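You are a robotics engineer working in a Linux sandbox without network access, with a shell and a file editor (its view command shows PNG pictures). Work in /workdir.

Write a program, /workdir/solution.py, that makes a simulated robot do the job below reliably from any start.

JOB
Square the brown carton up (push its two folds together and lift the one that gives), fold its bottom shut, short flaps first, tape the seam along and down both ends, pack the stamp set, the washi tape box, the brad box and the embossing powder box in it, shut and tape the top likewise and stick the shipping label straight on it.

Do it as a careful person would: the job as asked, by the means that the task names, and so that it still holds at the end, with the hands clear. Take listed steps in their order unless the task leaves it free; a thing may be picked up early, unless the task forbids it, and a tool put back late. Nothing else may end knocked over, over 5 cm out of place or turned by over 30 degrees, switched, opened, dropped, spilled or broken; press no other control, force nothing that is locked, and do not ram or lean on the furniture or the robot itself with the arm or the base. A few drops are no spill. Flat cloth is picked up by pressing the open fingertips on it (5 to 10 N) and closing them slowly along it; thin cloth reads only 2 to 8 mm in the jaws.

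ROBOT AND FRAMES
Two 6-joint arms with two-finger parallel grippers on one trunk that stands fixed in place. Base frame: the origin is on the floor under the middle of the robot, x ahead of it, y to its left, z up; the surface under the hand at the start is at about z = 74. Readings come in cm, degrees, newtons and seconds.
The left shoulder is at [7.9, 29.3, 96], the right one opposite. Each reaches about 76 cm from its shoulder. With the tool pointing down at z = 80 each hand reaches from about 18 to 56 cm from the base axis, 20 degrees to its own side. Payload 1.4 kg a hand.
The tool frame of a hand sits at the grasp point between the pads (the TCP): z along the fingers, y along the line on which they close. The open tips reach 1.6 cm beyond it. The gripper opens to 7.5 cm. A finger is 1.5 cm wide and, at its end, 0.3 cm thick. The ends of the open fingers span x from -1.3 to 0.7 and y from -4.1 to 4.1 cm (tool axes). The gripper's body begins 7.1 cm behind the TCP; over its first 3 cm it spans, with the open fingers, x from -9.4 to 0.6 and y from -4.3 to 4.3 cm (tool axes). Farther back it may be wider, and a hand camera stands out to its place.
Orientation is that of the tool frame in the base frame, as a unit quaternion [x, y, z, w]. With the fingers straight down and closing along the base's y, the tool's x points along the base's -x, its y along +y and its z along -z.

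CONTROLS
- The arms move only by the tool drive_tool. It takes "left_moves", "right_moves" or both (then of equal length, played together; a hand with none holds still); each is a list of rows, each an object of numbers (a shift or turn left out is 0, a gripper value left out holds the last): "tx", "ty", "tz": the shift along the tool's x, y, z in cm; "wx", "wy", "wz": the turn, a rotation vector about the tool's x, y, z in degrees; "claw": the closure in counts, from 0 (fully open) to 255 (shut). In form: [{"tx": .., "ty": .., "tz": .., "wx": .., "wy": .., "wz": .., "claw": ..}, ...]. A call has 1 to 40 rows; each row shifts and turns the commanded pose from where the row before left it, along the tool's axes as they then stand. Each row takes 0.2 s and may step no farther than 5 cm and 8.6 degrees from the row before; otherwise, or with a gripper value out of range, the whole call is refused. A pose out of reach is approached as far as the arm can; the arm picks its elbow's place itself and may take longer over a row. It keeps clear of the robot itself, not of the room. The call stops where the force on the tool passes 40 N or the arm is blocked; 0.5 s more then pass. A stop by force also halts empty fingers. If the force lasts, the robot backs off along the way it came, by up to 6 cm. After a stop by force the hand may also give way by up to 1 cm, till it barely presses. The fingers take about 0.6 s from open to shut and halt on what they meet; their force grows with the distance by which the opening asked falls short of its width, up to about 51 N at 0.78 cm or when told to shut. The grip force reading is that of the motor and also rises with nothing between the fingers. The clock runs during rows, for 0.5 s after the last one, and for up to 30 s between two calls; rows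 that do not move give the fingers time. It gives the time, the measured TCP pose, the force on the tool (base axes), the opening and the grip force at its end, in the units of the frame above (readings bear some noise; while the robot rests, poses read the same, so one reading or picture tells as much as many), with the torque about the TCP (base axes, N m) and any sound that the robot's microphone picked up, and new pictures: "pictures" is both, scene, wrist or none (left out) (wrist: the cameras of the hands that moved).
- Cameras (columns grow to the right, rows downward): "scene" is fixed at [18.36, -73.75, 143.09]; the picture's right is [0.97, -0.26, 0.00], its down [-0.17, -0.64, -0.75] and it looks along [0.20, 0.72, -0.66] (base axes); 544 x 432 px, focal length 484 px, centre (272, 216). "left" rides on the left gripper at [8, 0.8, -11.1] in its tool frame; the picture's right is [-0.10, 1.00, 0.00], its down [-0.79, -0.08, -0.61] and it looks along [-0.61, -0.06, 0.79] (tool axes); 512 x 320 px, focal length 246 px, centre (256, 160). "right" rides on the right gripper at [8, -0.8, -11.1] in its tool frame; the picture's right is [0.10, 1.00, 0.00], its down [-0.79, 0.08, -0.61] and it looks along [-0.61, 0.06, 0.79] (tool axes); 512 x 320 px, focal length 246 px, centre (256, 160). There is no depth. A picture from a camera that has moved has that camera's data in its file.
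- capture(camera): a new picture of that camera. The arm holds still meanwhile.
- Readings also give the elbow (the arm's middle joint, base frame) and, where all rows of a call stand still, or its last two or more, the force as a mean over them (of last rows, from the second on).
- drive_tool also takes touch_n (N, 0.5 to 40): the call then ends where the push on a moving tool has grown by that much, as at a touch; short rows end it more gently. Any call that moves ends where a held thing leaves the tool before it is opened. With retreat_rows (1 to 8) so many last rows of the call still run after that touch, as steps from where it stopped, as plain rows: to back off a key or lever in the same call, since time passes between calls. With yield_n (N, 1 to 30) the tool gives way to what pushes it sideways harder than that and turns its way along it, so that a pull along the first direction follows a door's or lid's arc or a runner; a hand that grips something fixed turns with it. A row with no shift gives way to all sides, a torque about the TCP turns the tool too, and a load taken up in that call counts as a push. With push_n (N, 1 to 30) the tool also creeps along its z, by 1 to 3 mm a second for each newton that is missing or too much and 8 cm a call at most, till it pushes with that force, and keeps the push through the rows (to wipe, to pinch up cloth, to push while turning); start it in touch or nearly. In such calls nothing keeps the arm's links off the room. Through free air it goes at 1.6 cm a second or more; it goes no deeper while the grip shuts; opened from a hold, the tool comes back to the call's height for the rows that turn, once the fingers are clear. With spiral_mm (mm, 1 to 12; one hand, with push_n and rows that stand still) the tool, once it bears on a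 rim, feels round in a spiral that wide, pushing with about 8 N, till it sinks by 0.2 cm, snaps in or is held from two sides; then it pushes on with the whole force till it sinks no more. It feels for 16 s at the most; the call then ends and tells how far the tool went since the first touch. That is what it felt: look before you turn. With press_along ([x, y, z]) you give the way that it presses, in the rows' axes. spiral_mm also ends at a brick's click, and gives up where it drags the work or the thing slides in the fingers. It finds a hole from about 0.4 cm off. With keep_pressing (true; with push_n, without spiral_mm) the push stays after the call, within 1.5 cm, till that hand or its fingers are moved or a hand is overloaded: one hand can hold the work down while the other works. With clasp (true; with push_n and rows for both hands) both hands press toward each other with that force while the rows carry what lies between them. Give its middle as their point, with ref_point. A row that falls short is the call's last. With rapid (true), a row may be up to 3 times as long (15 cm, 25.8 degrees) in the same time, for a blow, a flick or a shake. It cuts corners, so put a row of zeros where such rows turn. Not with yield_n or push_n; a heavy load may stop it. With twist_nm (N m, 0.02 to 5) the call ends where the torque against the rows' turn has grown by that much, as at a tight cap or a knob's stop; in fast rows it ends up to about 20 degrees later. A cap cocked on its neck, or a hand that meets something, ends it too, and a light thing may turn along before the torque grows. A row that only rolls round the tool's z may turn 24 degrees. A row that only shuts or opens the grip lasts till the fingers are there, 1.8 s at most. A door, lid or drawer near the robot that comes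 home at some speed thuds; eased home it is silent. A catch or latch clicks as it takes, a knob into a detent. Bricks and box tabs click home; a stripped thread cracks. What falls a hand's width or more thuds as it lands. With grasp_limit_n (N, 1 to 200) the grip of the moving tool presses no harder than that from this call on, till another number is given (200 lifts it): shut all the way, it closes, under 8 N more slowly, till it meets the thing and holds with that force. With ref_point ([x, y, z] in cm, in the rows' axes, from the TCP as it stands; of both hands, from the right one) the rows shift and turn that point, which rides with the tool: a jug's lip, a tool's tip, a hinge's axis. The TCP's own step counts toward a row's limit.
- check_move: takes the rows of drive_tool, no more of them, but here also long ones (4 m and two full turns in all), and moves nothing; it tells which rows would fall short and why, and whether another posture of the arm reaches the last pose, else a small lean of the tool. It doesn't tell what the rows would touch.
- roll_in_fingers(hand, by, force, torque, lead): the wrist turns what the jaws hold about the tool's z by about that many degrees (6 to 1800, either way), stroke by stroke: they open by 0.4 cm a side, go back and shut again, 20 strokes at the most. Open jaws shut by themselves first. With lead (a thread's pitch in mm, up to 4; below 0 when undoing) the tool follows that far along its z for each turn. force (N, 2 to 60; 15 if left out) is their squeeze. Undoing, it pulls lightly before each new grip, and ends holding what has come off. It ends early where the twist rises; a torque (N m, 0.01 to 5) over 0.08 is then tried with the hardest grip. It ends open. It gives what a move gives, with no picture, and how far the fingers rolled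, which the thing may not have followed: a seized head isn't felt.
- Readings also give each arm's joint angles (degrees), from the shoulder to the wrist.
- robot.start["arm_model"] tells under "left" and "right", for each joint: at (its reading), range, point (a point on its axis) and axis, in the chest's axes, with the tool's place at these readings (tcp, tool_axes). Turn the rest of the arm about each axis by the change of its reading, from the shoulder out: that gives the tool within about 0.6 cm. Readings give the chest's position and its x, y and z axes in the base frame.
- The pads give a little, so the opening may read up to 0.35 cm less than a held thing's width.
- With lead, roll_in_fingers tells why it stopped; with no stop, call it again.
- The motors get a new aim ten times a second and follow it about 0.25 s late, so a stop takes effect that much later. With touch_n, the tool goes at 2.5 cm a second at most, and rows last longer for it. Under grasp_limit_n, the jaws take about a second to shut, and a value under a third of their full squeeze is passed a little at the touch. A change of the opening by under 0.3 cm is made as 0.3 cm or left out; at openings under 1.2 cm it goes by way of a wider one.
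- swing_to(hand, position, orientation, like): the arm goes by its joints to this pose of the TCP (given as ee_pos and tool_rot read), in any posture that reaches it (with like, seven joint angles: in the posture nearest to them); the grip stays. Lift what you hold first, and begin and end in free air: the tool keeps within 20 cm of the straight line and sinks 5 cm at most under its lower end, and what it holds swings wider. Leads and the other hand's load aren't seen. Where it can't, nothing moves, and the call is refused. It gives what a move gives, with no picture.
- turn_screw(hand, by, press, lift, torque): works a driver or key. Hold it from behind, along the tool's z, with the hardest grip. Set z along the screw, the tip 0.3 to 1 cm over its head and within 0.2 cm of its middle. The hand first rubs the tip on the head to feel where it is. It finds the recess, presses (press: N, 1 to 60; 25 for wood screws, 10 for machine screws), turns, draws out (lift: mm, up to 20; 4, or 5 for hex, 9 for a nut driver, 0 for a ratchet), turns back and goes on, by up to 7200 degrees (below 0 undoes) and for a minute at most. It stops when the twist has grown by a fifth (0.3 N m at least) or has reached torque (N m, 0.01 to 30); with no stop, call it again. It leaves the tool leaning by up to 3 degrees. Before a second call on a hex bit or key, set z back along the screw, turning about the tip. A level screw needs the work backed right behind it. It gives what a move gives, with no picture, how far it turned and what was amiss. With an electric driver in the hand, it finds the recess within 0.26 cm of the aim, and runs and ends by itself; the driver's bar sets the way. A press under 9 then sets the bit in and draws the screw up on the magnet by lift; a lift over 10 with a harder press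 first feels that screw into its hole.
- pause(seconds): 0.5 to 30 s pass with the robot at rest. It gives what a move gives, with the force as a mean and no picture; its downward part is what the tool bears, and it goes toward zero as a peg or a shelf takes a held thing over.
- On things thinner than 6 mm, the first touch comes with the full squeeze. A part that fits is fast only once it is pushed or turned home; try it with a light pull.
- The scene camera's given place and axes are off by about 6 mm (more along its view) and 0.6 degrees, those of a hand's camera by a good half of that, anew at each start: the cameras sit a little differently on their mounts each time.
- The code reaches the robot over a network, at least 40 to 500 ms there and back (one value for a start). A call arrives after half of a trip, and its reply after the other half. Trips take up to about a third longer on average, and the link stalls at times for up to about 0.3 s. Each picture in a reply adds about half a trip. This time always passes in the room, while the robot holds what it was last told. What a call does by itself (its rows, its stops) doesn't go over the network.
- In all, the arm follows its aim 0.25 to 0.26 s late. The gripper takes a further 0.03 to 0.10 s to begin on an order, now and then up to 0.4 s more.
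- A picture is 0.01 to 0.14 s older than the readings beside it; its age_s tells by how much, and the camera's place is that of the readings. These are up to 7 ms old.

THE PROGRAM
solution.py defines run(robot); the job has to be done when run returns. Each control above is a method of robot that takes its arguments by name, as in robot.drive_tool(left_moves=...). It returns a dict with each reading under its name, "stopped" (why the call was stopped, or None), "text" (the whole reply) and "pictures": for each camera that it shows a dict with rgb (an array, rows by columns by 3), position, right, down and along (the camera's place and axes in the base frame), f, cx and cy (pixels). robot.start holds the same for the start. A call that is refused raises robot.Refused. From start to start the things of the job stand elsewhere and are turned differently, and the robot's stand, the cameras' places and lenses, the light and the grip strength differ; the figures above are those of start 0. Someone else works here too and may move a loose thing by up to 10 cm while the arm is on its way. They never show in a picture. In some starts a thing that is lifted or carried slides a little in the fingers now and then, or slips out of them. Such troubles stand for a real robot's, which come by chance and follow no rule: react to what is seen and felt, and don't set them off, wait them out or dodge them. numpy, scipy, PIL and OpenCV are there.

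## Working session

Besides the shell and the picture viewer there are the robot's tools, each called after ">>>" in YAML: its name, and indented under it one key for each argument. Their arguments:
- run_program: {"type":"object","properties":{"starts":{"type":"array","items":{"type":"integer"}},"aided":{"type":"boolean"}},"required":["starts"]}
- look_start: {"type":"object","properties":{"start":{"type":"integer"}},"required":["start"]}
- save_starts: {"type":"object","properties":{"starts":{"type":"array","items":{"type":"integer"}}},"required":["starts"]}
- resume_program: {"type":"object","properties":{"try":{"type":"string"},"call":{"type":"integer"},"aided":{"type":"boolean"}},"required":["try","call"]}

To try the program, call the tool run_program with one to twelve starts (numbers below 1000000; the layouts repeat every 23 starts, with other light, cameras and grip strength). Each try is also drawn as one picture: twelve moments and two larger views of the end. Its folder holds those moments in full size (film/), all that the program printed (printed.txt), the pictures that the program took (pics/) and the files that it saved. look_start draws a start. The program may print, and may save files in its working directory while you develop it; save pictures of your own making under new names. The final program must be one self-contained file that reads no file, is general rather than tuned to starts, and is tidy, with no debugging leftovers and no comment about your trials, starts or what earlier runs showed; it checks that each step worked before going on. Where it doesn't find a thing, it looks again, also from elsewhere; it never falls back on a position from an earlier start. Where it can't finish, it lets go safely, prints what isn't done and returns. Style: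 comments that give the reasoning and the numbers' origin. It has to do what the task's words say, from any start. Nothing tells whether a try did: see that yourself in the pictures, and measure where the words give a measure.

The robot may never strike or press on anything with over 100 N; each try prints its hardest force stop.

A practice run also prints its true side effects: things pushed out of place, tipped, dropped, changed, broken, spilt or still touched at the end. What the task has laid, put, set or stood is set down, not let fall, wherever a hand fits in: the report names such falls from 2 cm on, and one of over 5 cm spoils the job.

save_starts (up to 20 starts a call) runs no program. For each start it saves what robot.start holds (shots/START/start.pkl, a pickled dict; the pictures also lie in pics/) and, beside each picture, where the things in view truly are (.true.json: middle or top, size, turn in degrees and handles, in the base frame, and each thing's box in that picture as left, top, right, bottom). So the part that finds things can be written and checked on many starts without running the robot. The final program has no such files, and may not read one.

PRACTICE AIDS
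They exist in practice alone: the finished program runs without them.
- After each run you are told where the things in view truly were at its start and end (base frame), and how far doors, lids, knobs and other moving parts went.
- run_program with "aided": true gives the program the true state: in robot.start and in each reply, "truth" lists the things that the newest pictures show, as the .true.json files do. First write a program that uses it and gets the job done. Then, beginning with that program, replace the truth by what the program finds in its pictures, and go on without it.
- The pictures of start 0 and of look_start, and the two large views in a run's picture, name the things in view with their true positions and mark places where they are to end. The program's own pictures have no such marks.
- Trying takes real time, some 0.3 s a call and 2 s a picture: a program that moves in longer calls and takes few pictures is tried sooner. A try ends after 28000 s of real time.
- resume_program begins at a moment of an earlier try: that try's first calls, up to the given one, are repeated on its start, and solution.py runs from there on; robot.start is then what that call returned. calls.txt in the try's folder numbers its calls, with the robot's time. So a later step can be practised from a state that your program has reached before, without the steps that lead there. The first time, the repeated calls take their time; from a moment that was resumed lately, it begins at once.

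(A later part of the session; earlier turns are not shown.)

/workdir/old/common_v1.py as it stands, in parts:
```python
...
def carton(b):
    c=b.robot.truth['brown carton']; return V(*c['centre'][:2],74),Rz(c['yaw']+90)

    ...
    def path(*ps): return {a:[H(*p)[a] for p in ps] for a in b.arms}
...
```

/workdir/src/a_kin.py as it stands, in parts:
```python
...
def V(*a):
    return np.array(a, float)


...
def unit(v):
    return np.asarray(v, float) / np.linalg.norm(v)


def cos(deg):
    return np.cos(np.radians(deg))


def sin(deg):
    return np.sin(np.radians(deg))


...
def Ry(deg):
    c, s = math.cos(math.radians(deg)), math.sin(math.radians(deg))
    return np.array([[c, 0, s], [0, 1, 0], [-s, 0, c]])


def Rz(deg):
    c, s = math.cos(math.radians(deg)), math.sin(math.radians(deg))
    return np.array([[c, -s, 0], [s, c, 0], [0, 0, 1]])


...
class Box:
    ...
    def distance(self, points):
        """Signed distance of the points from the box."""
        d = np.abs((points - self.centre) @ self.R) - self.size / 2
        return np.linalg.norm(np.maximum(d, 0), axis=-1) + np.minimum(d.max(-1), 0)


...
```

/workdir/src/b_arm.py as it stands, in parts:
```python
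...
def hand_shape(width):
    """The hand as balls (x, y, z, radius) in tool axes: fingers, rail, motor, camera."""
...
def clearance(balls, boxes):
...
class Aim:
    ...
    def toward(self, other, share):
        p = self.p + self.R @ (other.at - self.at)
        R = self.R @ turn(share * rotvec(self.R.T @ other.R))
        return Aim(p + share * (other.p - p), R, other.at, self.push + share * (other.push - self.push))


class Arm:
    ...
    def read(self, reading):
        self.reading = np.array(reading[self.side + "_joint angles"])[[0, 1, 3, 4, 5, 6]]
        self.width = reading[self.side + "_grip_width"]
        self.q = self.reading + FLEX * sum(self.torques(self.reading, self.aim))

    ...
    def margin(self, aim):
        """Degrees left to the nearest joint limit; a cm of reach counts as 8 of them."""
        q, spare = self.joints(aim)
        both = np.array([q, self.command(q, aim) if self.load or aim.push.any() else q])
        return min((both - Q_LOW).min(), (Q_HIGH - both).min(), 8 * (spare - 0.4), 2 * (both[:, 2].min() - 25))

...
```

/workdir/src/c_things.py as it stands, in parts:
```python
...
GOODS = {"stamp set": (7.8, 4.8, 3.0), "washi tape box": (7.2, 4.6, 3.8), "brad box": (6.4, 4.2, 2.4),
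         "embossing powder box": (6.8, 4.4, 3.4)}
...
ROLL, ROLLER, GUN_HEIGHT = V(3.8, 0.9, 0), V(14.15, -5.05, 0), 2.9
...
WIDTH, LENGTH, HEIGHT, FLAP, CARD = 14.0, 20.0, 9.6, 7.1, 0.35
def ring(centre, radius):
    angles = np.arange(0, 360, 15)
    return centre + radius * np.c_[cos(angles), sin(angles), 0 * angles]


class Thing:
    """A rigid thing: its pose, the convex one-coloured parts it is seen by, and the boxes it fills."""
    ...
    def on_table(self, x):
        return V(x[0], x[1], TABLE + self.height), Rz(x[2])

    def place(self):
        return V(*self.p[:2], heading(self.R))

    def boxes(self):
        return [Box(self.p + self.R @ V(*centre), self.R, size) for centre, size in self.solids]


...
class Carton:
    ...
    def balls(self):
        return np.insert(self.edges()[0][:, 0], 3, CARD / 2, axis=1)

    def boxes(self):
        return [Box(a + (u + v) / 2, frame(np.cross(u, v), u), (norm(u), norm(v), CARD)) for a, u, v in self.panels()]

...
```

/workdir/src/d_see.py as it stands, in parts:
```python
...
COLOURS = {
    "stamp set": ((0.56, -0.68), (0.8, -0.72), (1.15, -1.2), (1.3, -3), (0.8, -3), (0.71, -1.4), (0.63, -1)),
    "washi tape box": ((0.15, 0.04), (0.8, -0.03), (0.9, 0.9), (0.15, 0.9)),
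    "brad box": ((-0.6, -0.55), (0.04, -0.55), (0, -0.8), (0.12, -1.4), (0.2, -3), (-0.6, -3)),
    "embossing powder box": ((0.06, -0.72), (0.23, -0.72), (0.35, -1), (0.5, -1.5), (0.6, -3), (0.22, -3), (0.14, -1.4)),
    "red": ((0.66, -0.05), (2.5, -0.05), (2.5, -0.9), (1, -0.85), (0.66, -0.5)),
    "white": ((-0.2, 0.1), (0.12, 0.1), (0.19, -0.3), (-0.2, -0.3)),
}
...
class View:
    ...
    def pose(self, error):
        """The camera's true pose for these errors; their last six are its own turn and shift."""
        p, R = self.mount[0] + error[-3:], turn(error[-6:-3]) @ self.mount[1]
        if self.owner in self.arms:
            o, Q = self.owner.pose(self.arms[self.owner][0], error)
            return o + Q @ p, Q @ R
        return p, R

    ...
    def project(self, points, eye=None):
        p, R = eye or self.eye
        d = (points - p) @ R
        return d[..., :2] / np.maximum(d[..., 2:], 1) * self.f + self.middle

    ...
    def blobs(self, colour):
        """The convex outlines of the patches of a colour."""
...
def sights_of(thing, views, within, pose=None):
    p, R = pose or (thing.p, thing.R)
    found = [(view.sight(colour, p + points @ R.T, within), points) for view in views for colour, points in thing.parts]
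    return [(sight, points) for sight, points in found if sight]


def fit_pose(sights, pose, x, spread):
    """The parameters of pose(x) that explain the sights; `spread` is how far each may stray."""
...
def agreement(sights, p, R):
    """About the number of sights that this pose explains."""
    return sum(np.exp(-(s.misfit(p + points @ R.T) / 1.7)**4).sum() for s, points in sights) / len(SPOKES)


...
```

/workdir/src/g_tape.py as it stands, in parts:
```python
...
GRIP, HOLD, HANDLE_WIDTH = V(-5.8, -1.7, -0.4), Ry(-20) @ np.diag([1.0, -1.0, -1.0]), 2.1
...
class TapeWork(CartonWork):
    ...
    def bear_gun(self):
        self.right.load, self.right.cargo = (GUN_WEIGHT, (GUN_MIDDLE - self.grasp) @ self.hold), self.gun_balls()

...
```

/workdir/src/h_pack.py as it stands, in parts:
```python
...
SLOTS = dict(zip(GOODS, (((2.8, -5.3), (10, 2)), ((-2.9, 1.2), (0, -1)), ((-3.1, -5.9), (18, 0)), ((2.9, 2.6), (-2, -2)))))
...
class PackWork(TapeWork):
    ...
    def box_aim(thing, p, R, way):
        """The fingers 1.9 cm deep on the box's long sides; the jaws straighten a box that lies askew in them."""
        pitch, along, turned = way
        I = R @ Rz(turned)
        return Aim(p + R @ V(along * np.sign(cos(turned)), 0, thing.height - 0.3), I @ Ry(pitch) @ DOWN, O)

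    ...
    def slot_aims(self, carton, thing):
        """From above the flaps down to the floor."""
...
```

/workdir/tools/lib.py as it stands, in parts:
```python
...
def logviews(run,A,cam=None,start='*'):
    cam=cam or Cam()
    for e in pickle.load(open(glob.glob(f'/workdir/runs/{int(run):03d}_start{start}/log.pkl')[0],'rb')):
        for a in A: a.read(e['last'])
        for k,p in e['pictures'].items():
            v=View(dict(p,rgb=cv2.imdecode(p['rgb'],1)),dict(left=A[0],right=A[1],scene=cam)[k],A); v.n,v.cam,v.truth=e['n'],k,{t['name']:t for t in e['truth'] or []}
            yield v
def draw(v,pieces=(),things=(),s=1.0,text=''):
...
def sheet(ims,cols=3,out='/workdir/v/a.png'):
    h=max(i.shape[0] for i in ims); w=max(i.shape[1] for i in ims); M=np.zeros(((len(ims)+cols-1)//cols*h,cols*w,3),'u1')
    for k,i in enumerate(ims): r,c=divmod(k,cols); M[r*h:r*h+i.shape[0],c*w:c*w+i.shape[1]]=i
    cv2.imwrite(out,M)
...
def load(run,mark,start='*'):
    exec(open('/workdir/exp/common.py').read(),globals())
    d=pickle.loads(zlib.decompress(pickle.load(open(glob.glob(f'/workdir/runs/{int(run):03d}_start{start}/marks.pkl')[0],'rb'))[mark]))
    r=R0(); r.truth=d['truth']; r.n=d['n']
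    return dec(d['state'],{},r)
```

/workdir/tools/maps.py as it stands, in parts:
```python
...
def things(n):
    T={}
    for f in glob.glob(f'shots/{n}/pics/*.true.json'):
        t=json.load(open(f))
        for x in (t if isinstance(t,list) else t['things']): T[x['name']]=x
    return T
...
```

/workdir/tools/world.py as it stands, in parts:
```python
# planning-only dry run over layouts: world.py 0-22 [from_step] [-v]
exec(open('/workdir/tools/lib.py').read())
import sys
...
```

```bash
cd /workdir && cat tools/pics.py tools/out.sh tools/build.py tools/lib.py; ls runs | tail -5; python tools/pics.py 072 | tail -30
```

```text
# pics.py run cols scale call[:cam] ...   (pictures by call number from log.pkl)
import sys,glob,pickle,cv2,numpy as np
r=sys.argv[1].split(':'); L=pickle.load(open(glob.glob(f'/workdir/runs/{int(r[0]):03d}_start'+(r[1] if len(r)>1 else '*')+'/log.pkl')[0],'rb'))
cols=int(sys.argv[2]); s=float(sys.argv[3]); ims=[]
if len(sys.argv)==4: print(' '.join('%d%s'%(e['n'],k[0]) for e in L for k in e['pictures'])); sys.exit()
for a in sys.argv[4:]:
    n,*c=a.split(':'); lo,hi=(n.split('-')*2)[:2]
    for e in L:
        for k,p in e['pictures'].items():
            if int(lo)<=e['n']<=int(hi) and (not c or k[0] in c[0]):
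                i=cv2.imdecode(p['rgb'],1)[...,::-1]; i=cv2.resize(i,None,fx=s,fy=s,interpolation=cv2.INTER_CUBIC if s>1 else cv2.INTER_AREA).copy()
                cv2.putText(i,'%d %s'%(e['n'],k),(3,12),0,.42,(0,255,255),1); ims.append(i)
h=max(i.shape[0] for i in ims); w=max(i.shape[1] for i in ims); M=np.zeros(((len(ims)+cols-1)//cols*h,cols*w,3),'u1')
for k,i in enumerate(ims): r,c=divmod(k,cols); M[r*h:r*h+i.shape[0],c*w:c*w+i.shape[1]]=i
cv2.imwrite('/workdir/v/a.png',M)
#!/bin/bash
d=$(ls -d /workdir/runs/* | tail -1); [ -n "$1" ] && d=$(ls -d /workdir/runs/$(printf %03d $((10#${1%%:*})))_start$([[ $1 == *:* ]] && echo ${1##*:} || echo "*") | tail -1)
grep -v "^[ .]*$" $d/printed.txt | cut -c1-${2:-190}
# build.py exp/eN.py [run[:start] mark]
import sys,pickle,base64,glob,zlib,os
s=''.join(open(f).read() for f in sorted(glob.glob('src/[a-z]_*.py')))+open('src/dev.py').read()+open('exp/common.py').read()+open(sys.argv[1]).read()
if len(sys.argv)>2:
    r=sys.argv[2].split(':'); d=glob.glob(f'runs/{int(r[0]):03d}_start'+(r[1] if len(r)>1 else '*'))[0]
    m=pickle.load(open(d+'/marks.pkl','rb'))[sys.argv[3]]
    s=s.replace('RESUME = None','RESUME = %r'%base64.b64encode(m).decode())
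    print('resume',d,pickle.loads(zlib.decompress(m))['n'])
open('solution.py','w').write(s)
import glob,pickle,os,json
_s=''.join(open(f).read() for f in sorted(glob.glob('/workdir/src/[a-z]_*.py')))+open('/workdir/src/dev.py').read()
exec(compile(_s,'sol','exec'))
CAL13 = dict(left=[-0.01, -0.3, 1.18, 4.31, -0.23, -1.44, 0.42, -1.06, 0.0, 2.13, -0.26, -0.65, 0.01, 0.31, -0.09, -0.12, 0.24, -0.33],
 right=[-0.67, 1.7, 0.36, -6.15, -0.88, 1.88, -0.19, -2.0, -0.01, -3.01, -0.25, -0.1, 0.25, -0.13, -0.06, -0.1, 0.18, 0.11])
def arms(cal=None,n=13):
    st=pickle.load(open(f'/workdir/shots/{n}/start.pkl','rb')); A=[Arm(s,st) for s in SIDES]
    if cal:
        for a in A: a.error=V(*cal[a.side])
    return A
class Cam:
    def __init__(s): s.error=np.zeros(6)
def logviews(run,A,cam=None,start='*'):
    cam=cam or Cam()
    for e in pickle.load(open(glob.glob(f'/workdir/runs/{int(run):03d}_start{start}/log.pkl')[0],'rb')):
        for a in A: a.read(e['last'])
        for k,p in e['pictures'].items():
            v=View(dict(p,rgb=cv2.imdecode(p['rgb'],1)),dict(left=A[0],right=A[1],scene=cam)[k],A); v.n,v.cam,v.truth=e['n'],k,{t['name']:t for t in e['truth'] or []}
            yield v
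def draw(v,pieces=(),things=(),s=1.0,text=''):
    im=v.rgb[...,::-1].copy(); im[v.hidden>0]=im[v.hidden>0]//2+np.array([60,0,0],'u1')
    im=cv2.resize(im,None,fx=s,fy=s,interpolation=cv2.INTER_CUBIC if s>1 else cv2.INTER_AREA)
    P=lambda p: np.round(((v.project(p)+.5)*s-.5)*16).astype(int)
    for e in pieces: a,b=P(np.array([e[0]*.8+e[1]*.2,e[0]*.2+e[1]*.8])); cv2.line(im,tuple(a.tolist()),tuple(b.tolist()),(255,255,0),1,cv2.LINE_AA,4)
    for t in things:
        for c,pts in t.parts:
            if t.p is not None and v.depth(t.p)>5: cv2.polylines(im,[cv2.convexHull(P(t.p+pts@t.R.T).astype('i4'))],True,(255,255,0),1,cv2.LINE_AA,4)
    cv2.putText(im,text,(3,12),0,.42,(0,255,255),1); return im
def sheet(ims,cols=3,out='/workdir/v/a.png'):
    h=max(i.shape[0] for i in ims); w=max(i.shape[1] for i in ims); M=np.zeros(((len(ims)+cols-1)//cols*h,cols*w,3),'u1')
    for k,i in enumerate(ims): r,c=divmod(k,cols); M[r*h:r*h+i.shape[0],c*w:c*w+i.shape[1]]=i
    cv2.imwrite(out,M)
def truecarton(T):
    """carton pose from truth (z = end of bottom flaps)"""
    c=lambda n:V(*T['brown carton '+n]['centre'])
    l,r=c('left wall'),c('right wall'); y=unit(l-r); z=V(*T['brown carton right wall']['axis']); z=unit(z)
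    p=(l+r)/2
    if (c('left bottom flap')-p)@z<0: z=-z
    if y[1]<0: y=-y
    y=unit(y-(y@z)*z); return p,np.column_stack([np.cross(y,z),y,z])
class R0: pass
TN={'label':'shipping label','tape gun':'red tape gun'}
def bench(run,start):
    r=R0(); r.start=pickle.load(open(f'/workdir/shots/{int(start)%23}/start.pkl','rb')); b=Bench(r)
    vs=list(logviews(run,b.arms,b.scene,start)); T={}
    for v in vs: T.update(v.truth)
    return b,vs,T
def truthplace(t,T):
    u=T[TN.get(t.name,t.name)]; return V(*u['centre'][:2],u['yaw']+90*(t.name=='label'))
def gauge(b,T):
    P=np.array([t.place()[:2] for t in b.things.values()]); Q=np.array([truthplace(t,T)[:2] for t in b.things.values()])
    p,q=P-P.mean(0),Q-Q.mean(0); a=np.degrees(np.arctan2((p[:,0]*q[:,1]-p[:,1]*q[:,0]).sum(),(p*q).sum()))
    return (lambda x:Rz(a)@(x-V(*P.mean(0),0))+V(*Q.mean(0),0)),a
def load(run,mark,start='*'):
    exec(open('/workdir/exp/common.py').read(),globals())
    d=pickle.loads(zlib.decompress(pickle.load(open(glob.glob(f'/workdir/runs/{int(run):03d}_start{start}/marks.pkl')[0],'rb'))[mark]))
    r=R0(); r.truth=d['truth']; r.n=d['n']
    return dec(d['state'],{},r)
078_start13
079_start13
080_start13
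081_start13
082_start13Traceback (most recent call last):
  File "/workdir/tools/pics.py", line 4, in <module>
    cols=int(sys.argv[2]); s=float(sys.argv[3]); ims=[]
             ~~~~~~~~^^^
IndexError: list index out of range
```

```bash
cd /workdir && python tools/pics.py 080 3 1; python tools/pics.py 072 3 1; python tools/pics.py 082 3 1; cat exp/e31.py; tools/out.sh 080 150 | head -70
```

```text
0s 691r 692s 694r 706r 707s 709r 710s 712r 722s 724l 726l 729l 730s 732s 733l 734r 762r 763s 765r 779r 780s 782r 783s 785l 787r 788s 790l 791s 793l
0s 223r 224s 226r 238s 240l 242l 245l 246s 248s 249l 250r 278l 280r 281s 283l 287s 288l 289r 294s 295l 299l 301r 302s 305s 306l 307r 313s 314l 318l 320r 321s 324s 325l 326r 332s 333l 337l 339r 340s
791s 800s 809s 818s 827s 836s 845s 854s 863s 872s 881s 890s 899s
QUIET=('check','press','clamp','carried','confirm','seize','pair','roll')
def main(b):
    left,right=b.arms; r=b.robot; f=r.r.drive_tool; H=[]
    def drive(**k):
        o=f(**k); r.n+=1; H.append(''.join(w.strip()[0] for l in o['text'].split('\n') if l.startswith('heard') for w in l[6:].split(',')) or '.'); r.last={k:v for k,v in o.items() if k not in('pictures','truth','text')}; return o
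    c=b.carton; c.p[:2]=43.6,-17.6; c.R=Rz(34-heading(c.R))@c.R; p0=c.p.copy(); h0=b.hold.copy(); g0=b.grasp.copy()
    r.drive_tool=drive
    try:
      for x,F,lean,w in [(x,6,10,O) for x in (-2.5,-1.8,-1.1,1.1,1.8,2.5)]+[(0,6,10,V(*w)) for w in ((10,0,0),(-10,0,0),(0,10,0),(0,-10,0))]+[(0,F,10,O) for F in (1.5,2.5)]+[(0,6,-55,O)]:
        c.p=p0+x*c.R[:,0]; H.clear(); T=turn(w); b.hold=T@h0; b.grasp=ROLLER+T@(g0-ROLLER); y0=-6 if lean>0 else 0
        z=b.roll((y0,TOP+2,lean),(y0,TOP-.5,lean),(y0,TOP-.5,lean,0,F),step=1)[1]; P=[]
        for y in range(y0,y0+9,2):
            b.roll((y,z,lean,.5,F),step=step if 0 else .5); P.append(-right.push()[2])
        snap(b,'scene'); t=r.truth['red tape gun']; G=right.pose()[1]@h0.T; tr=c.R.T@(V(*t['centre'])+G@ROLLER-p0)
        hx=unit(V(*t['centre'])-V(*t['handles'][0])); 
        b.roll((y,z,lean),(y,z+8,lean),step=2); b.roll((-6,z+4,10),step=3)
        print(x,F,lean,fmt(w),'z %.1f'%z,' '.join(H),fmt(V(*P)),'true roller',fmt(tr),'%.1f'%(hx@G[:,2]*57))
    finally: del r.drive_tool
#692 stage [42.9 -47.9 26.4] [43.5 -49.4 35.2] 3.1 
#726 gun [46.7 -35.4 108.2] [-0.4 -0.0 -0.5 0.0 1.2 -0.0] 1.9 2 centre off [0.2 -0.1 0.8] handle off [0.3 -0.1 0.9]
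#730 watch C(43.8,-17.5,32.6 s90) 0.4 true(43.6,-17.6,79.0,34.0) s90 b:90/90/90/90 t:95/87/52/53
   >>#740 ['heard: rip']
#740 roll (-11.5 -6 20 4) [0.0 -12.2 -6.2] 
   >>#741 ['heard: snap, rip']
#741 roll (-12.2 -0.5 20 3.5 -1) [-0.1 -12.3 -0.4] 
#742 roll (-12.2 0.2 20 3 -0.5) [-0.2 -12.1 0.4] 
#743 roll (-12.2 0.8 20 3 -0.5) [-0.7 -10.1 1.6] 
   >>#744 ['heard: rip']
#744 roll (-3.5 1.9 5 1 4.5) [-0.4 -3.0 1.8] 
   >>#748 ['heard: snap, rip, rip, rip, rip']
#748 roll (9.5 1.9 -55 1 3.5) [0.0 9.9 1.5] 
#749 roll (10.0 1.5 -55 0.5 3) [0.0 10.1 1.5] 
#750 roll (10.7 1.5 -55 0.5 3) [0.1 11.8 0.1] 
#751 roll (11.8 -0.66 -55 -2) [0.2 12.0 -0.4] 
   >>#752 ['heard: rip, rip, snap, rip']
#752 roll (12.0 -6.0 -55 -4.3 1) [0.1 12.1 -6.0] 
   >>#753 ['heard: snap']
#753 roll (15.5 5 -25) [0.3 15.8 5.1] 
MARK taped2 760 t 1462.6
   real 113 s
MARK restored 783 t 1492.0
   real 16 s
#788 watch C(43.4,-17.8,33.5 s90) 0.33 true(43.6,-17.6,79.0,34.0) s90 b:90/90/90/90 t:94/92/90/90
Traceback (most recent call last):
  File "solution.py", line 2188, in run
    main(b)
    ~~~~^^^
  File "solution.py", line 2233, in main
    steps(b,'labelled')
    ~~~~~^^^^^^^^^^^^^^
  File "solution.py", line 2227, in steps
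    t=time.time(); step(); b.done+=1; b.robot.mark(name,b); print('   real %.0f s'%(time.time()-t))
                   ~~~~^^
  File "solution.py", line 2047, in stick_label
    self.confirm(label, left)
    ~~~~~~~~~~~~^^^^^^^^^^^^^
  File "solution.py", line 1117, in confirm
    raise Trouble("the %s is not where it was" % thing.name)
<run_path>.Trouble: the label is not where it was
```

```bash
cd /workdir && python tools/pics.py 080 3 1 724 726 729 733 734 712
```

```text
(no output)
```

View /workdir/v/a.png

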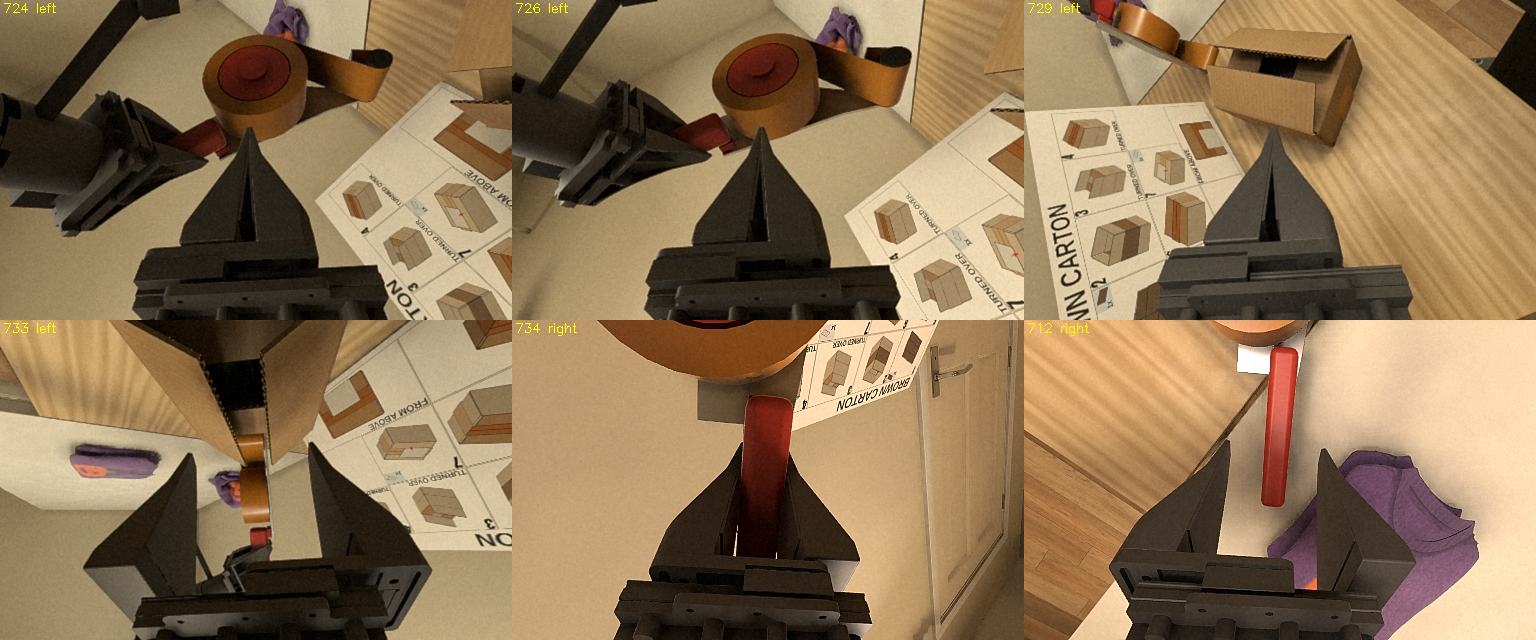

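```bash
cd /workdir && python - <<'E'
import re
s=open('src/d_see.py').read()
s=s.replace('''    "white": ((-0.2''','''    "tape": ((0.42, -0.85), (0.58, -0.8), (0.7, -1.4), (0.75, -2), (0.55, -2), (0.48, -1.3)),
    "white": ((-0.2''')
open('src/d_see.py','w').write(s)
E
cat > /tmp/t1.py <<'E'
import sys; sys.path.insert(0,'/workdir/tools')
exec(open('/workdir/tools/lib.py').read())
TAPE=np.vstack([ring(c+z*Z,r) for c,r in ((ROLL,5.3),(ROLLER,1.25)) for z in (-2.3,2.5)])
ims=[]
for run,mark,ns in (('080','taped2',(722,724,726,729,730,733)),('072','taped1',(240,242,245,246,249))):
    b=load(run,mark)
    b.grasp,b.hold=GRIP,HOLD; b.bear_gun()
    for v in logviews(run,b.arms,b.scene):
        if v.n not in ns: continue
        p,R=b.right.pose(); G=R@HOLD.T; c=p-G@GRIP
        t=Thing('g',0,[('tape',TAPE)],[]); t.p,t.R=c,G
        im=draw(v,things=[t],text='%d'%v.n)
        m=v.colours==list(COLOURS).index('tape')+1; im[m]=im[m]//2+np.array([0,120,0],'u1')
        for h in v.blobs('tape'): cv2.polylines(im,[h.astype('i4')],True,(255,0,255),1)
        ims.append(im[:320,:512])
        if v.n in (726,): print(v.truth['red tape gun'])
sheet(ims,4)
E
python /tmp/t1.py
```

```text
{'name': 'red tape gun', 'centre': [45.9, -35.2, 108.0], 'size': [30.7, 12.5, 5.8], 'yaw': 2.0, 'tilt': 92, 'foot_top_z': [92.5, 123.5], 'handles': [[45.9, -33.5, 117.3]]}
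```

View /workdir/v/a.png

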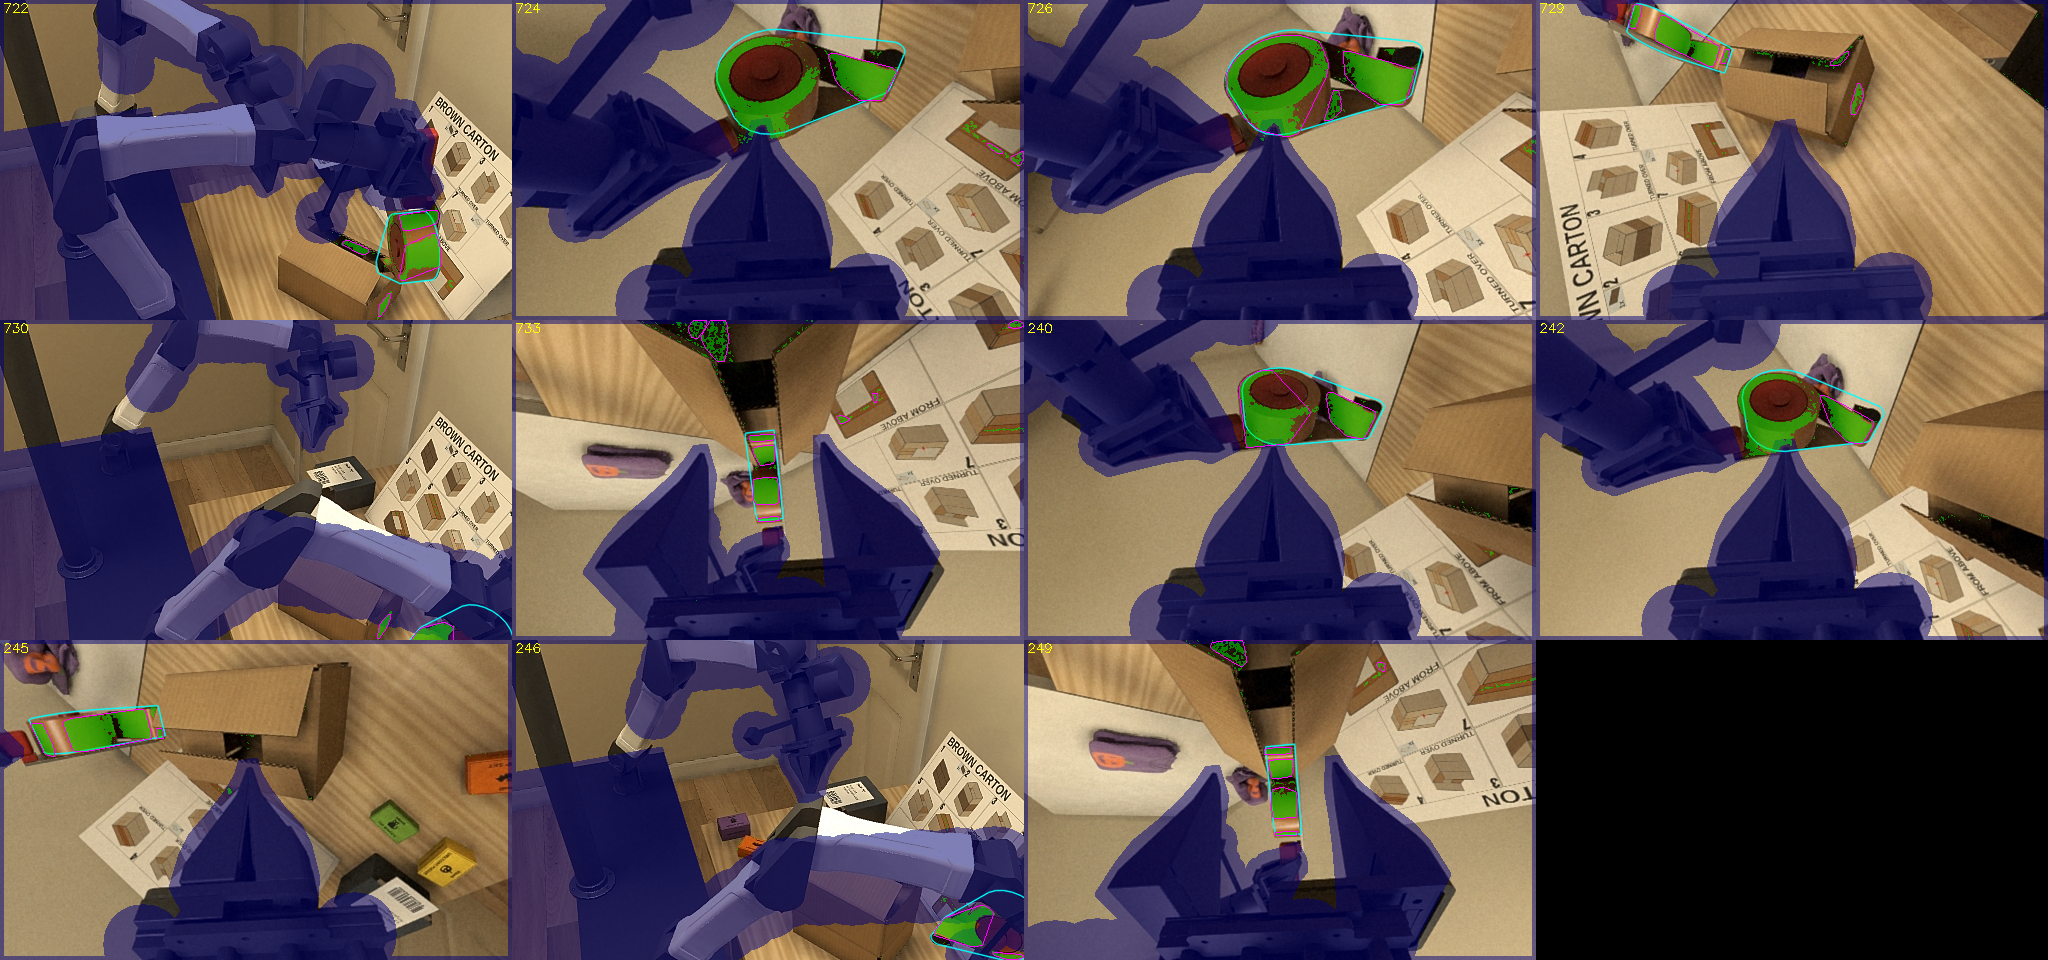

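```bash
cd /workdir && cat > /tmp/t1.py <<'E'
import sys; sys.path.insert(0,'/workdir/tools')
exec(open('/workdir/tools/lib.py').read())
for run,mark,ns in (('080','taped2',(724,726,729,733)),('072','taped1',(240,242,245,249))):
    b=load(run,mark)
    b.grasp,b.hold=GRIP,HOLD; b.bear_gun()
    for v in logviews(run,b.arms,b.scene):
        if v.n not in ns: continue
        p,R=b.right.pose(); G=R@HOLD.T; c=p-G@GRIP
        if v.n==724:
            for px,z in (((305,47),2.5),((365,68),2.5),((315,83),-2.3),((370,105),-2.3),((380,60),2.5)):
                d=G.T@v.eye[1]@V(*((V(*px)-v.middle)/v.f),1); e=G.T@(v.eye[0]-c); print(e+d*(z-e[2])/d[2])
        m=cv2.GaussianBlur((v.colours==list(COLOURS).index('tape')+1).astype('f4'),(0,0),.8)
        zs=np.arange(-3.9,4,.2); w=np.where(abs(zs)<2.4,1,-1.5)
        band=np.array([[V(*(V(9,-1.9)+s*V(4.6,-4.1)),z+.1) for z in zs] for s in np.linspace(.15,1,8)])
        A=np.arange(-25,25,.25); S=[]
        for a in A:
            px=v.project(c+(GRIP+(band-GRIP)@Ry(a).T)@G.T); u,vv=np.moveaxis(np.clip(px+.5,0,v.size-1).astype(int),-1,0)
            S.append((m[vv,u]*w).sum()/8/24)
        S=np.array(S); k=S.argmax(); top=A[S>S[k]-.1]
        t=v.truth['red tape gun']; hx=unit(V(*t['centre'])-V(*t['handles'][0]))
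        print(v.n,'angle %.2f mid %.2f score %.2f'%(A[k],top.mean(),S[k]),'shift %.2f'%(-20*sin(top.mean())),'true rot %.1f'%(-hx@G[:,2]*57),'centre off',G.T@(V(*t['centre'])-c),'view dir',G.T@unit(c+G@ROLLER-v.eye[0]))
E
python /tmp/t1.py
```

```text
[ 9.17 -0.29  2.5 ]
[11.87 -6.02  2.5 ]
[ 9.94 -1.4  -2.3 ]
[12.78 -7.4  -2.3 ]
[13.51 -6.07  2.5 ]
724 angle 1.75 mid 1.38 score 0.56 shift -0.48 true rot 0.9 centre off [-0.04 -0.1   0.3 ] view dir [ 0.57  0.42 -0.7 ]
726 angle 0.50 mid 0.50 score 0.57 shift -0.17 true rot 1.3 centre off [ 0.01 -0.11  0.2 ] view dir [ 0.45  0.57 -0.69]
729 angle 1.00 mid 1.25 score 0.67 shift -0.44 true rot 0.9 centre off [ 0.28 -0.39  0.13] view dir [0.33 0.92 0.21]
733 angle 1.75 mid 1.25 score 0.53 shift -0.44 true rot 0.9 centre off [ 0.16 -0.47  0.14] view dir [0.05 1.   0.07]
240 angle -0.25 mid -0.25 score 0.73 shift 0.09 true rot 1.8 centre off [-0.09 -0.02  0.2 ] view dir [ 0.57  0.56 -0.6 ]
242 angle 1.25 mid 1.38 score 0.69 shift -0.48 true rot 1.8 centre off [-0.09  0.06  0.2 ] view dir [ 0.53  0.48 -0.7 ]
245 angle 0.25 mid 0.38 score 0.77 shift -0.13 true rot 1.1 centre off [ 0.2  -0.44  0.24] view dir [ 0.32  0.94 -0.13]
249 angle -0.75 mid -0.75 score 0.60 shift 0.26 true rot 1.0 centre off [ 0.18 -0.45  0.26] view dir [0.06 1.   0.05]
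```

```bash
cd /workdir && python tools/pics.py 080 3 1 790 793 785; ls exp | head -50; grep -n "057\|058\|059" -l exp/* 2>/dev/null; ls runs/05[789]*/pics | head -60
```

```text
common.py
e1.py
e10.py
e11.py
e12.py
e13.py
e14.py
e15.py
e16.py
e17.py
e2.py
e20.py
e21.py
e22.py
e23.py
e24.py
e25.py
e26.py
e27.py
e28.py
e29.py
e3.py
e30.py
e31.py
e4.py
e5.py
e6.py
e7.py
e8.py
e9.py
runs/057_start13/pics:
000_left.json
000_left.png
000_right.json
000_right.png
000_scene.json
000_scene.png
001_scene.json
001_scene.png
002_left.json
002_left.png
004_left.json
004_left.png
010_left.json
010_left.png
011_scene.json
011_scene.png
013_left.json
013_left.png
014_scene.json
014_scene.png
016_left.json
016_left.png
017_scene.json
017_scene.png
019_left.json
019_left.png
020_scene.json
020_scene.png
022_left.json
022_left.png
023_scene.json
023_scene.png

runs/058_start13/pics:
026_scene.json
026_scene.png
028_scene.json
028_scene.png
029_right.json
029_right.png
031_scene.json
031_scene.png
032_right.json
032_right.png
034_scene.json
034_scene.png
035_right.json
035_right.png
037_scene.json
037_scene.png
038_right.json
038_right.png
040_scene.json
040_scene.png
041_right.json
041_right.png
043_scene.json
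043_scene.png
044_right.json
```

View /workdir/v/a.png

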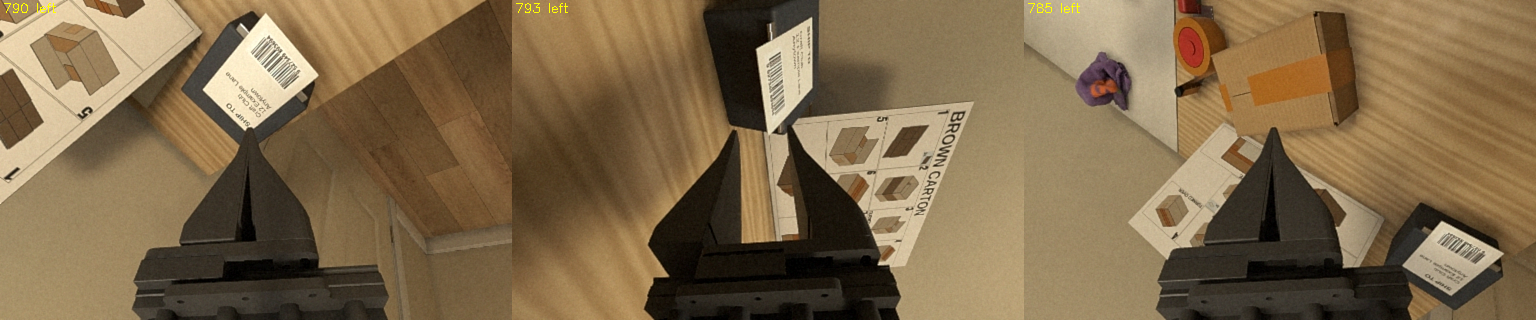

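```bash
cd /workdir && cat > /tmp/t1.py <<'E'
import sys; sys.path.insert(0,'/workdir/tools')
exec(open('/workdir/tools/lib.py').read())
b=load('080','restored'); ims=[]
print(b.label.place())
for v in logviews('080',b.arms,b.scene):
    if v.n not in (790,793,785,791): continue
    print(v.n,v.truth.get('shipping label'),[k for k in v.truth if 'label' in k])
    im=draw(v,things=[b.label],text='%d'%v.n)
    m=v.colours==list(COLOURS).index('white')+1; im[m]=im[m]//2+np.array([0,120,0],'u1')
    for h in v.blobs('white'): cv2.polylines(im,[h.astype('i4')],True,(255,0,255),1)
    s=sights_of(b.label,[v],2); 
    if s:
        x=fit_pose(s,b.label.on_table,b.label.place(),V(1,1,4)); print(x,agreement(s,*b.label.on_table(x)))
    ims.append(im[:320,:512])
sheet(ims,4)
print(v.truth.get('label feeder'), [k for k in v.truth])
E
python /tmp/t1.py
```

```text
[56.46 17.    2.54]
785 {'name': 'shipping label', 'centre': [56.2, 17.2, 81.5], 'size': [7.6, 11.4, 0.0], 'yaw': -87.0, 'tilt': 0, 'foot_top_z': [81.4, 81.6]} ['shipping label', 'label feeder']
[56.48 16.97  3.21] 0.7321807265744825
790 {'name': 'shipping label', 'centre': [56.2, 17.2, 81.5], 'size': [7.6, 11.4, 0.0], 'yaw': -87.0, 'tilt': 0, 'foot_top_z': [81.4, 81.6]} ['shipping label', 'label feeder']
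[56.4  17.02  1.81] 0.6494832260824013
791 {'name': 'shipping label', 'centre': [56.2, 17.2, 81.5], 'size': [7.6, 11.4, 0.0], 'yaw': -87.0, 'tilt': 0, 'foot_top_z': [81.4, 81.6]} ['shipping label', 'label feeder']
793 {'name': 'shipping label', 'centre': [56.2, 17.2, 81.5], 'size': [7.6, 11.4, 0.0], 'yaw': -87.0, 'tilt': 0, 'foot_top_z': [81.4, 81.6]} ['shipping label', 'label feeder']
{'name': 'label feeder', 'centre': [58.8, 17.3, 77.7], 'size': [12.0, 11.8, 7.5], 'yaw': -87.0, 'tilt': 0, 'foot_top_z': [74.0, 81.5]} ['brown carton', 'shipping label', 'brown carton back top flap', 'brown carton right top flap', 'brown carton front top flap', 'brown carton back wall', 'brown carton left top flap', 'label feeder', 'brown carton right wall', 'brown carton left wall', 'red tape gun', 'carton leaflet']
```

View /workdir/v/a.png

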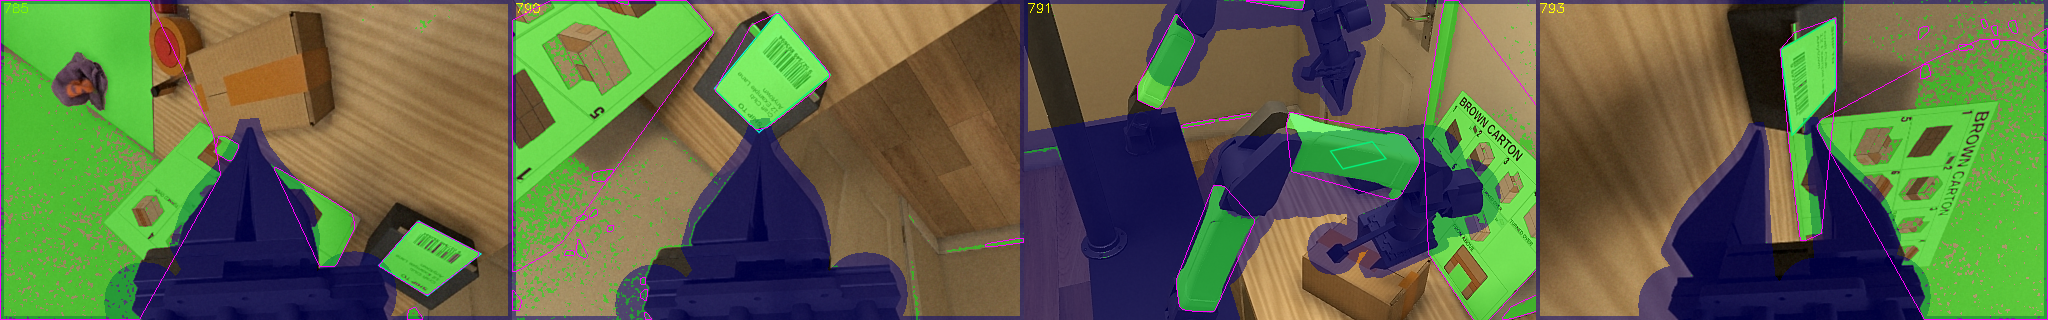

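```bash
cd /workdir && cat > /tmp/t2.py <<'E'
import sys; sys.path.insert(0,'/workdir/tools')
exec(open('/workdir/tools/lib.py').read())
b=load('073','spread'); c=b.carton; c.flaps[0]=0,-25,0,-25
names=['+x wall','+y wall','-x wall','-y wall','+x flap','+y flap','-x flap','-y flap']
for name,size in GOODS.items():
    t=b.things[name]; A=b.slot_aims(c,t)
    for k in range(3):
        row=[]
        for s in (0,.25,.5,.75,1):
            a=A[k].toward(A[k+1],s); p,R=a.pose(); h=hand_shape(round(size[1]+(1.1 if k==2 else 0),1)); balls=np.c_[p+h[:,:3]@R.T,h[:,3]]
            g=[clearance(balls,[x]) for x in c.boxes()[:8]]; row.append('%.1f %s'%(min(g),names[int(np.argmin(g))]))
        print(name[:6],k,row)
E
python /tmp/t2.py; tools/out.sh 073 170 | grep -n "slot\|seize\|relay\|true" | tail -30
```

```text
stamp  0 ['5.1 +x flap', '3.6 +x flap', '3.1 +x flap', '2.9 +x flap', '1.6 +x flap']
stamp  1 ['1.6 +x flap', '1.2 +x flap', '1.0 +x flap', '0.8 +x flap', '0.6 +x flap']
stamp  2 ['0.1 +x flap', '0.1 +x flap', '0.1 +x flap', '0.1 +x wall', '0.1 +x wall']
washi  0 ['4.5 -x flap', '3.5 -x flap', '2.7 -x flap', '2.0 -x flap', '1.3 -x flap']
washi  1 ['1.3 -x flap', '0.6 -x flap', '0.6 -x flap', '0.8 -x flap', '1.0 -x flap']
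washi  2 ['0.5 -x flap', '0.5 -x flap', '0.5 -x flap', '0.4 +y wall', '0.4 +y wall']
brad b 0 ['3.7 -x flap', '2.3 -x flap', '1.0 -x flap', '0.6 -x flap', '0.5 -x flap']
brad b 1 ['0.5 -x flap', '0.5 -x flap', '0.4 -x flap', '0.3 -x flap', '0.2 -x wall']
brad b 2 ['-0.1 -x flap', '-0.1 -x wall', '-0.1 -x wall', '-0.1 -x wall', '-0.1 -x wall']
emboss 0 ['5.6 +x flap', '4.1 +x flap', '3.4 +x flap', '3.2 +x flap', '2.4 +x flap']
emboss 1 ['2.4 +x flap', '1.7 +x flap', '1.4 +x flap', '1.3 +x flap', '1.1 +x flap']
emboss 2 ['0.5 +x flap', '0.5 +x flap', '0.5 +y wall', '0.2 +y wall', '0.2 +y wall']
2:#358 watch C(42.1,-14.2,15.0 s90) 0.42 true(41.8,-13.8,79.0,15.1) s90 b:95/97/91/90 t:1/-0/-0/1
4:#371 watch C(42.3,-14.3,15.9 s90) 0.37 true(41.8,-14.0,79.0,15.9) s90 b:95/97/91/90 t:-24/-26/-0/1
6:#375 relay stamp [31.9 11.0 -40.6] 164 8 (left ((0 0 0) 3.1) ([27.3 11.0 -60.0] 0)) 3.2 
8:#382 seize stamp 4.8 [0.1 -0.0 -0.2] 
10:#401 seize stamp 4.8 [-0.0 0.0 -0.1] 
11:#409 slot stamp [-0.3 0.1 0.2] 
12:stamp set [ 2.34 -4.96 -2.65] 91.07932525661272 4 true(41.9,-13.9,79.0,15.7) s90 b:94/94/91/90 t:-24/-26/-0/1
14:#417 relay washi [28.7 20.1 -0.1] 210 8 (left ((0 0 0) 2.7) ([29.8 13.5 -60.0] 0)) 3.7 
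16:#422 seize washi 4.4 [-0.1 -0.0 0.2] 
18:#442 seize washi 4.4 [-0.1 -0.1 0.1] 
19:#450 slot washi [0.1 0.1 0.3] 
20:washi tape box [-3.06  1.26 -2.45] 91.07932525661272 7 true(41.9,-13.9,79.0,15.7) s90 b:92/93/91/90 t:-24/-26/-1/0
22:#458 relay brad  [46.8 7.7 -94.2] 166 3 (left ((-30 0 0) 1.1) ([39.8 8.5 -30.0] 0)) 2.1 
24:#465 seize brad  4.1 [0.1 -0.1 -0.1] 
26:#489 seize brad  4.1 [0.1 -0.1 -0.2] 
27:#497 slot brad  [2.3 0.6 3.1] 
28:brad box [-2.51 -5.55 -3.15] 93.07932525661272 0 true(41.7,-13.9,79.0,16.0) s90 b:92/90/90/90 t:-24/-26/1/-0
30:#505 relay embos [46.7 17.7 11.9] 191 8 (left ((-45 0 0) 4.0) ([32.3 11.0 -60.0] 0)) 3.4 
32:#513 seize embos 4.2 [0.1 0.1 0.0] 
34:#538 seize embos 4.2 [0.0 -0.1 -0.2] 
35:#546 slot embos [-0.3 -0.2 -0.0] 
36:embossing powder box [ 2.49  2.49 -2.75] 90.07932525661272 5 true(41.6,-13.9,79.0,16.3) s90 b:90/90/90/90 t:-24/-26/1/-0
```

```bash
cd /workdir && cat > /tmp/t2.py <<'E'
import sys; sys.path.insert(0,'/workdir/tools')
exec(open('/workdir/tools/lib.py').read())
b=load('073','spread'); c=b.carton; c.flaps[0]=0,-25,0,-25
names=['+xW','+yW','-xW','-yW','+xF','+yF','-xF','-yF']
def slot_aims(self, carton, thing):
        (x, y), grip = SLOTS[thing.name]
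        length, width, height = thing.solids[0][1]
        z = CARD - HEIGHT / 2 + height / 2 * cos(SIDE_TILT) + width / 2 * sin(SIDE_TILT)
        tilt = np.sign(x) * SIDE_TILT
        return [self.box_aim(thing, carton.p + carton.R @ V(x * across, y * along, z + up), carton.R @ Ry(-lean) @ Rz(90), (*grip, 0))
                for across, along, up, lean in ((0.1, 0.7, 17.5, 22), (0.2, 0.85, 11, 4+tilt/3), (0.9, 1, 5, tilt), (1, 1, 0, tilt))]
SLOTS['brad box']=((-2.9,-5.9),(18,0)); SLOTS['stamp set']=((2.7,-5.3),(10,2))
for SIDE_TILT in (12,14):
  for name,size in GOODS.items():
    t=b.things[name]; A=slot_aims(b,c,t); row=[]
    for k in range(3):
        for s in (0,.33,.67,1)[k>0:]:
            a=A[k].toward(A[k+1],s); p,R=a.pose(); h=hand_shape(round(size[1],1)); balls=np.c_[p+h[:,:3]@R.T,h[:,3]]
            g=[clearance(balls,[x]) for x in c.boxes()[:8]]; i=int(np.argmin(g)); j=np.argmin(c.boxes()[i].distance(balls[:,:3])-balls[:,3]); row.append('%.1f%s(%.0f)'%(min(g),names[i],h[j,2]))
    print(name[:6],*row,[round(b.right.margin(a)) for a in A])
E
python /tmp/t2.py
```

```text
stamp  5.1-xF(0) 4.0-xF(-3) 2.9-xF(-4) 2.3-xF(-5) 2.0+xF(-5) 1.5+xF(-5) 1.0+xF(-5) 0.9+xF(-5) 0.8+xF(-5) 0.7+xW(-5) [36, 29, 39, 39]
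washi  5.0-xF(2) 4.1-xF(0) 3.4-xF(-2) 3.1-xF(-3) 2.1-xF(-4) 1.5-xF(-4) 1.3-xF(-4) 1.2-xF(-4) 0.7+yW(-5) 0.4+yW(-5) [37, 17, 13, 21]
brad b 4.2-xF(-5) 2.9-xF(-5) 2.0-xF(-5) 2.0-xF(-5) 1.6-xF(-5) 1.1-xF(-5) 0.7-xF(-5) 0.6-xW(-5) 0.5-xW(-5) 0.4-yF(-12) [38, 19, 16, 24]
emboss 5.5-xF(2) 4.5+xF(2) 3.8-xF(-3) 3.1-xF(-4) 2.7+xF(-4) 1.9+xF(-5) 1.4+xF(-4) 1.3+yF(-5) 0.5+yW(-5) 0.2+yW(-5) [38, 29, 39, 39]
stamp  5.2-xF(0) 4.0-xF(-3) 2.9-xF(-4) 2.3-xF(-5) 2.1+xF(-5) 1.6+xF(-5) 1.2+xF(-5) 1.1+xF(-5) 1.0+xF(-5) 0.9+xW(-5) [36, 30, 39, 39]
washi  5.0-xF(2) 4.2-xF(0) 3.5-xF(-2) 3.2-xF(-3) 2.3-xF(-4) 1.7-xF(-4) 1.5-xF(-4) 1.4+yF(-5) 0.6+yW(-5) 0.4+yW(-5) [37, 16, 9, 18]
brad b 4.3-xF(-5) 3.0-xF(-5) 2.0-xF(-5) 2.1-xF(-5) 1.6-xF(-5) 1.2-xF(-5) 0.9-xF(-5) 0.8-xW(-5) 0.7-xW(-5) 0.4-yF(-12) [37, 18, 13, 21]
emboss 5.5-xF(2) 4.5+xF(2) 3.8-xF(-3) 3.1-xF(-4) 2.7-xF(-5) 2.1+xF(-4) 1.6+xF(-4) 1.2+yF(-5) 0.4+yW(-5) 0.2+yW(-5) [38, 30, 39, 39]
```

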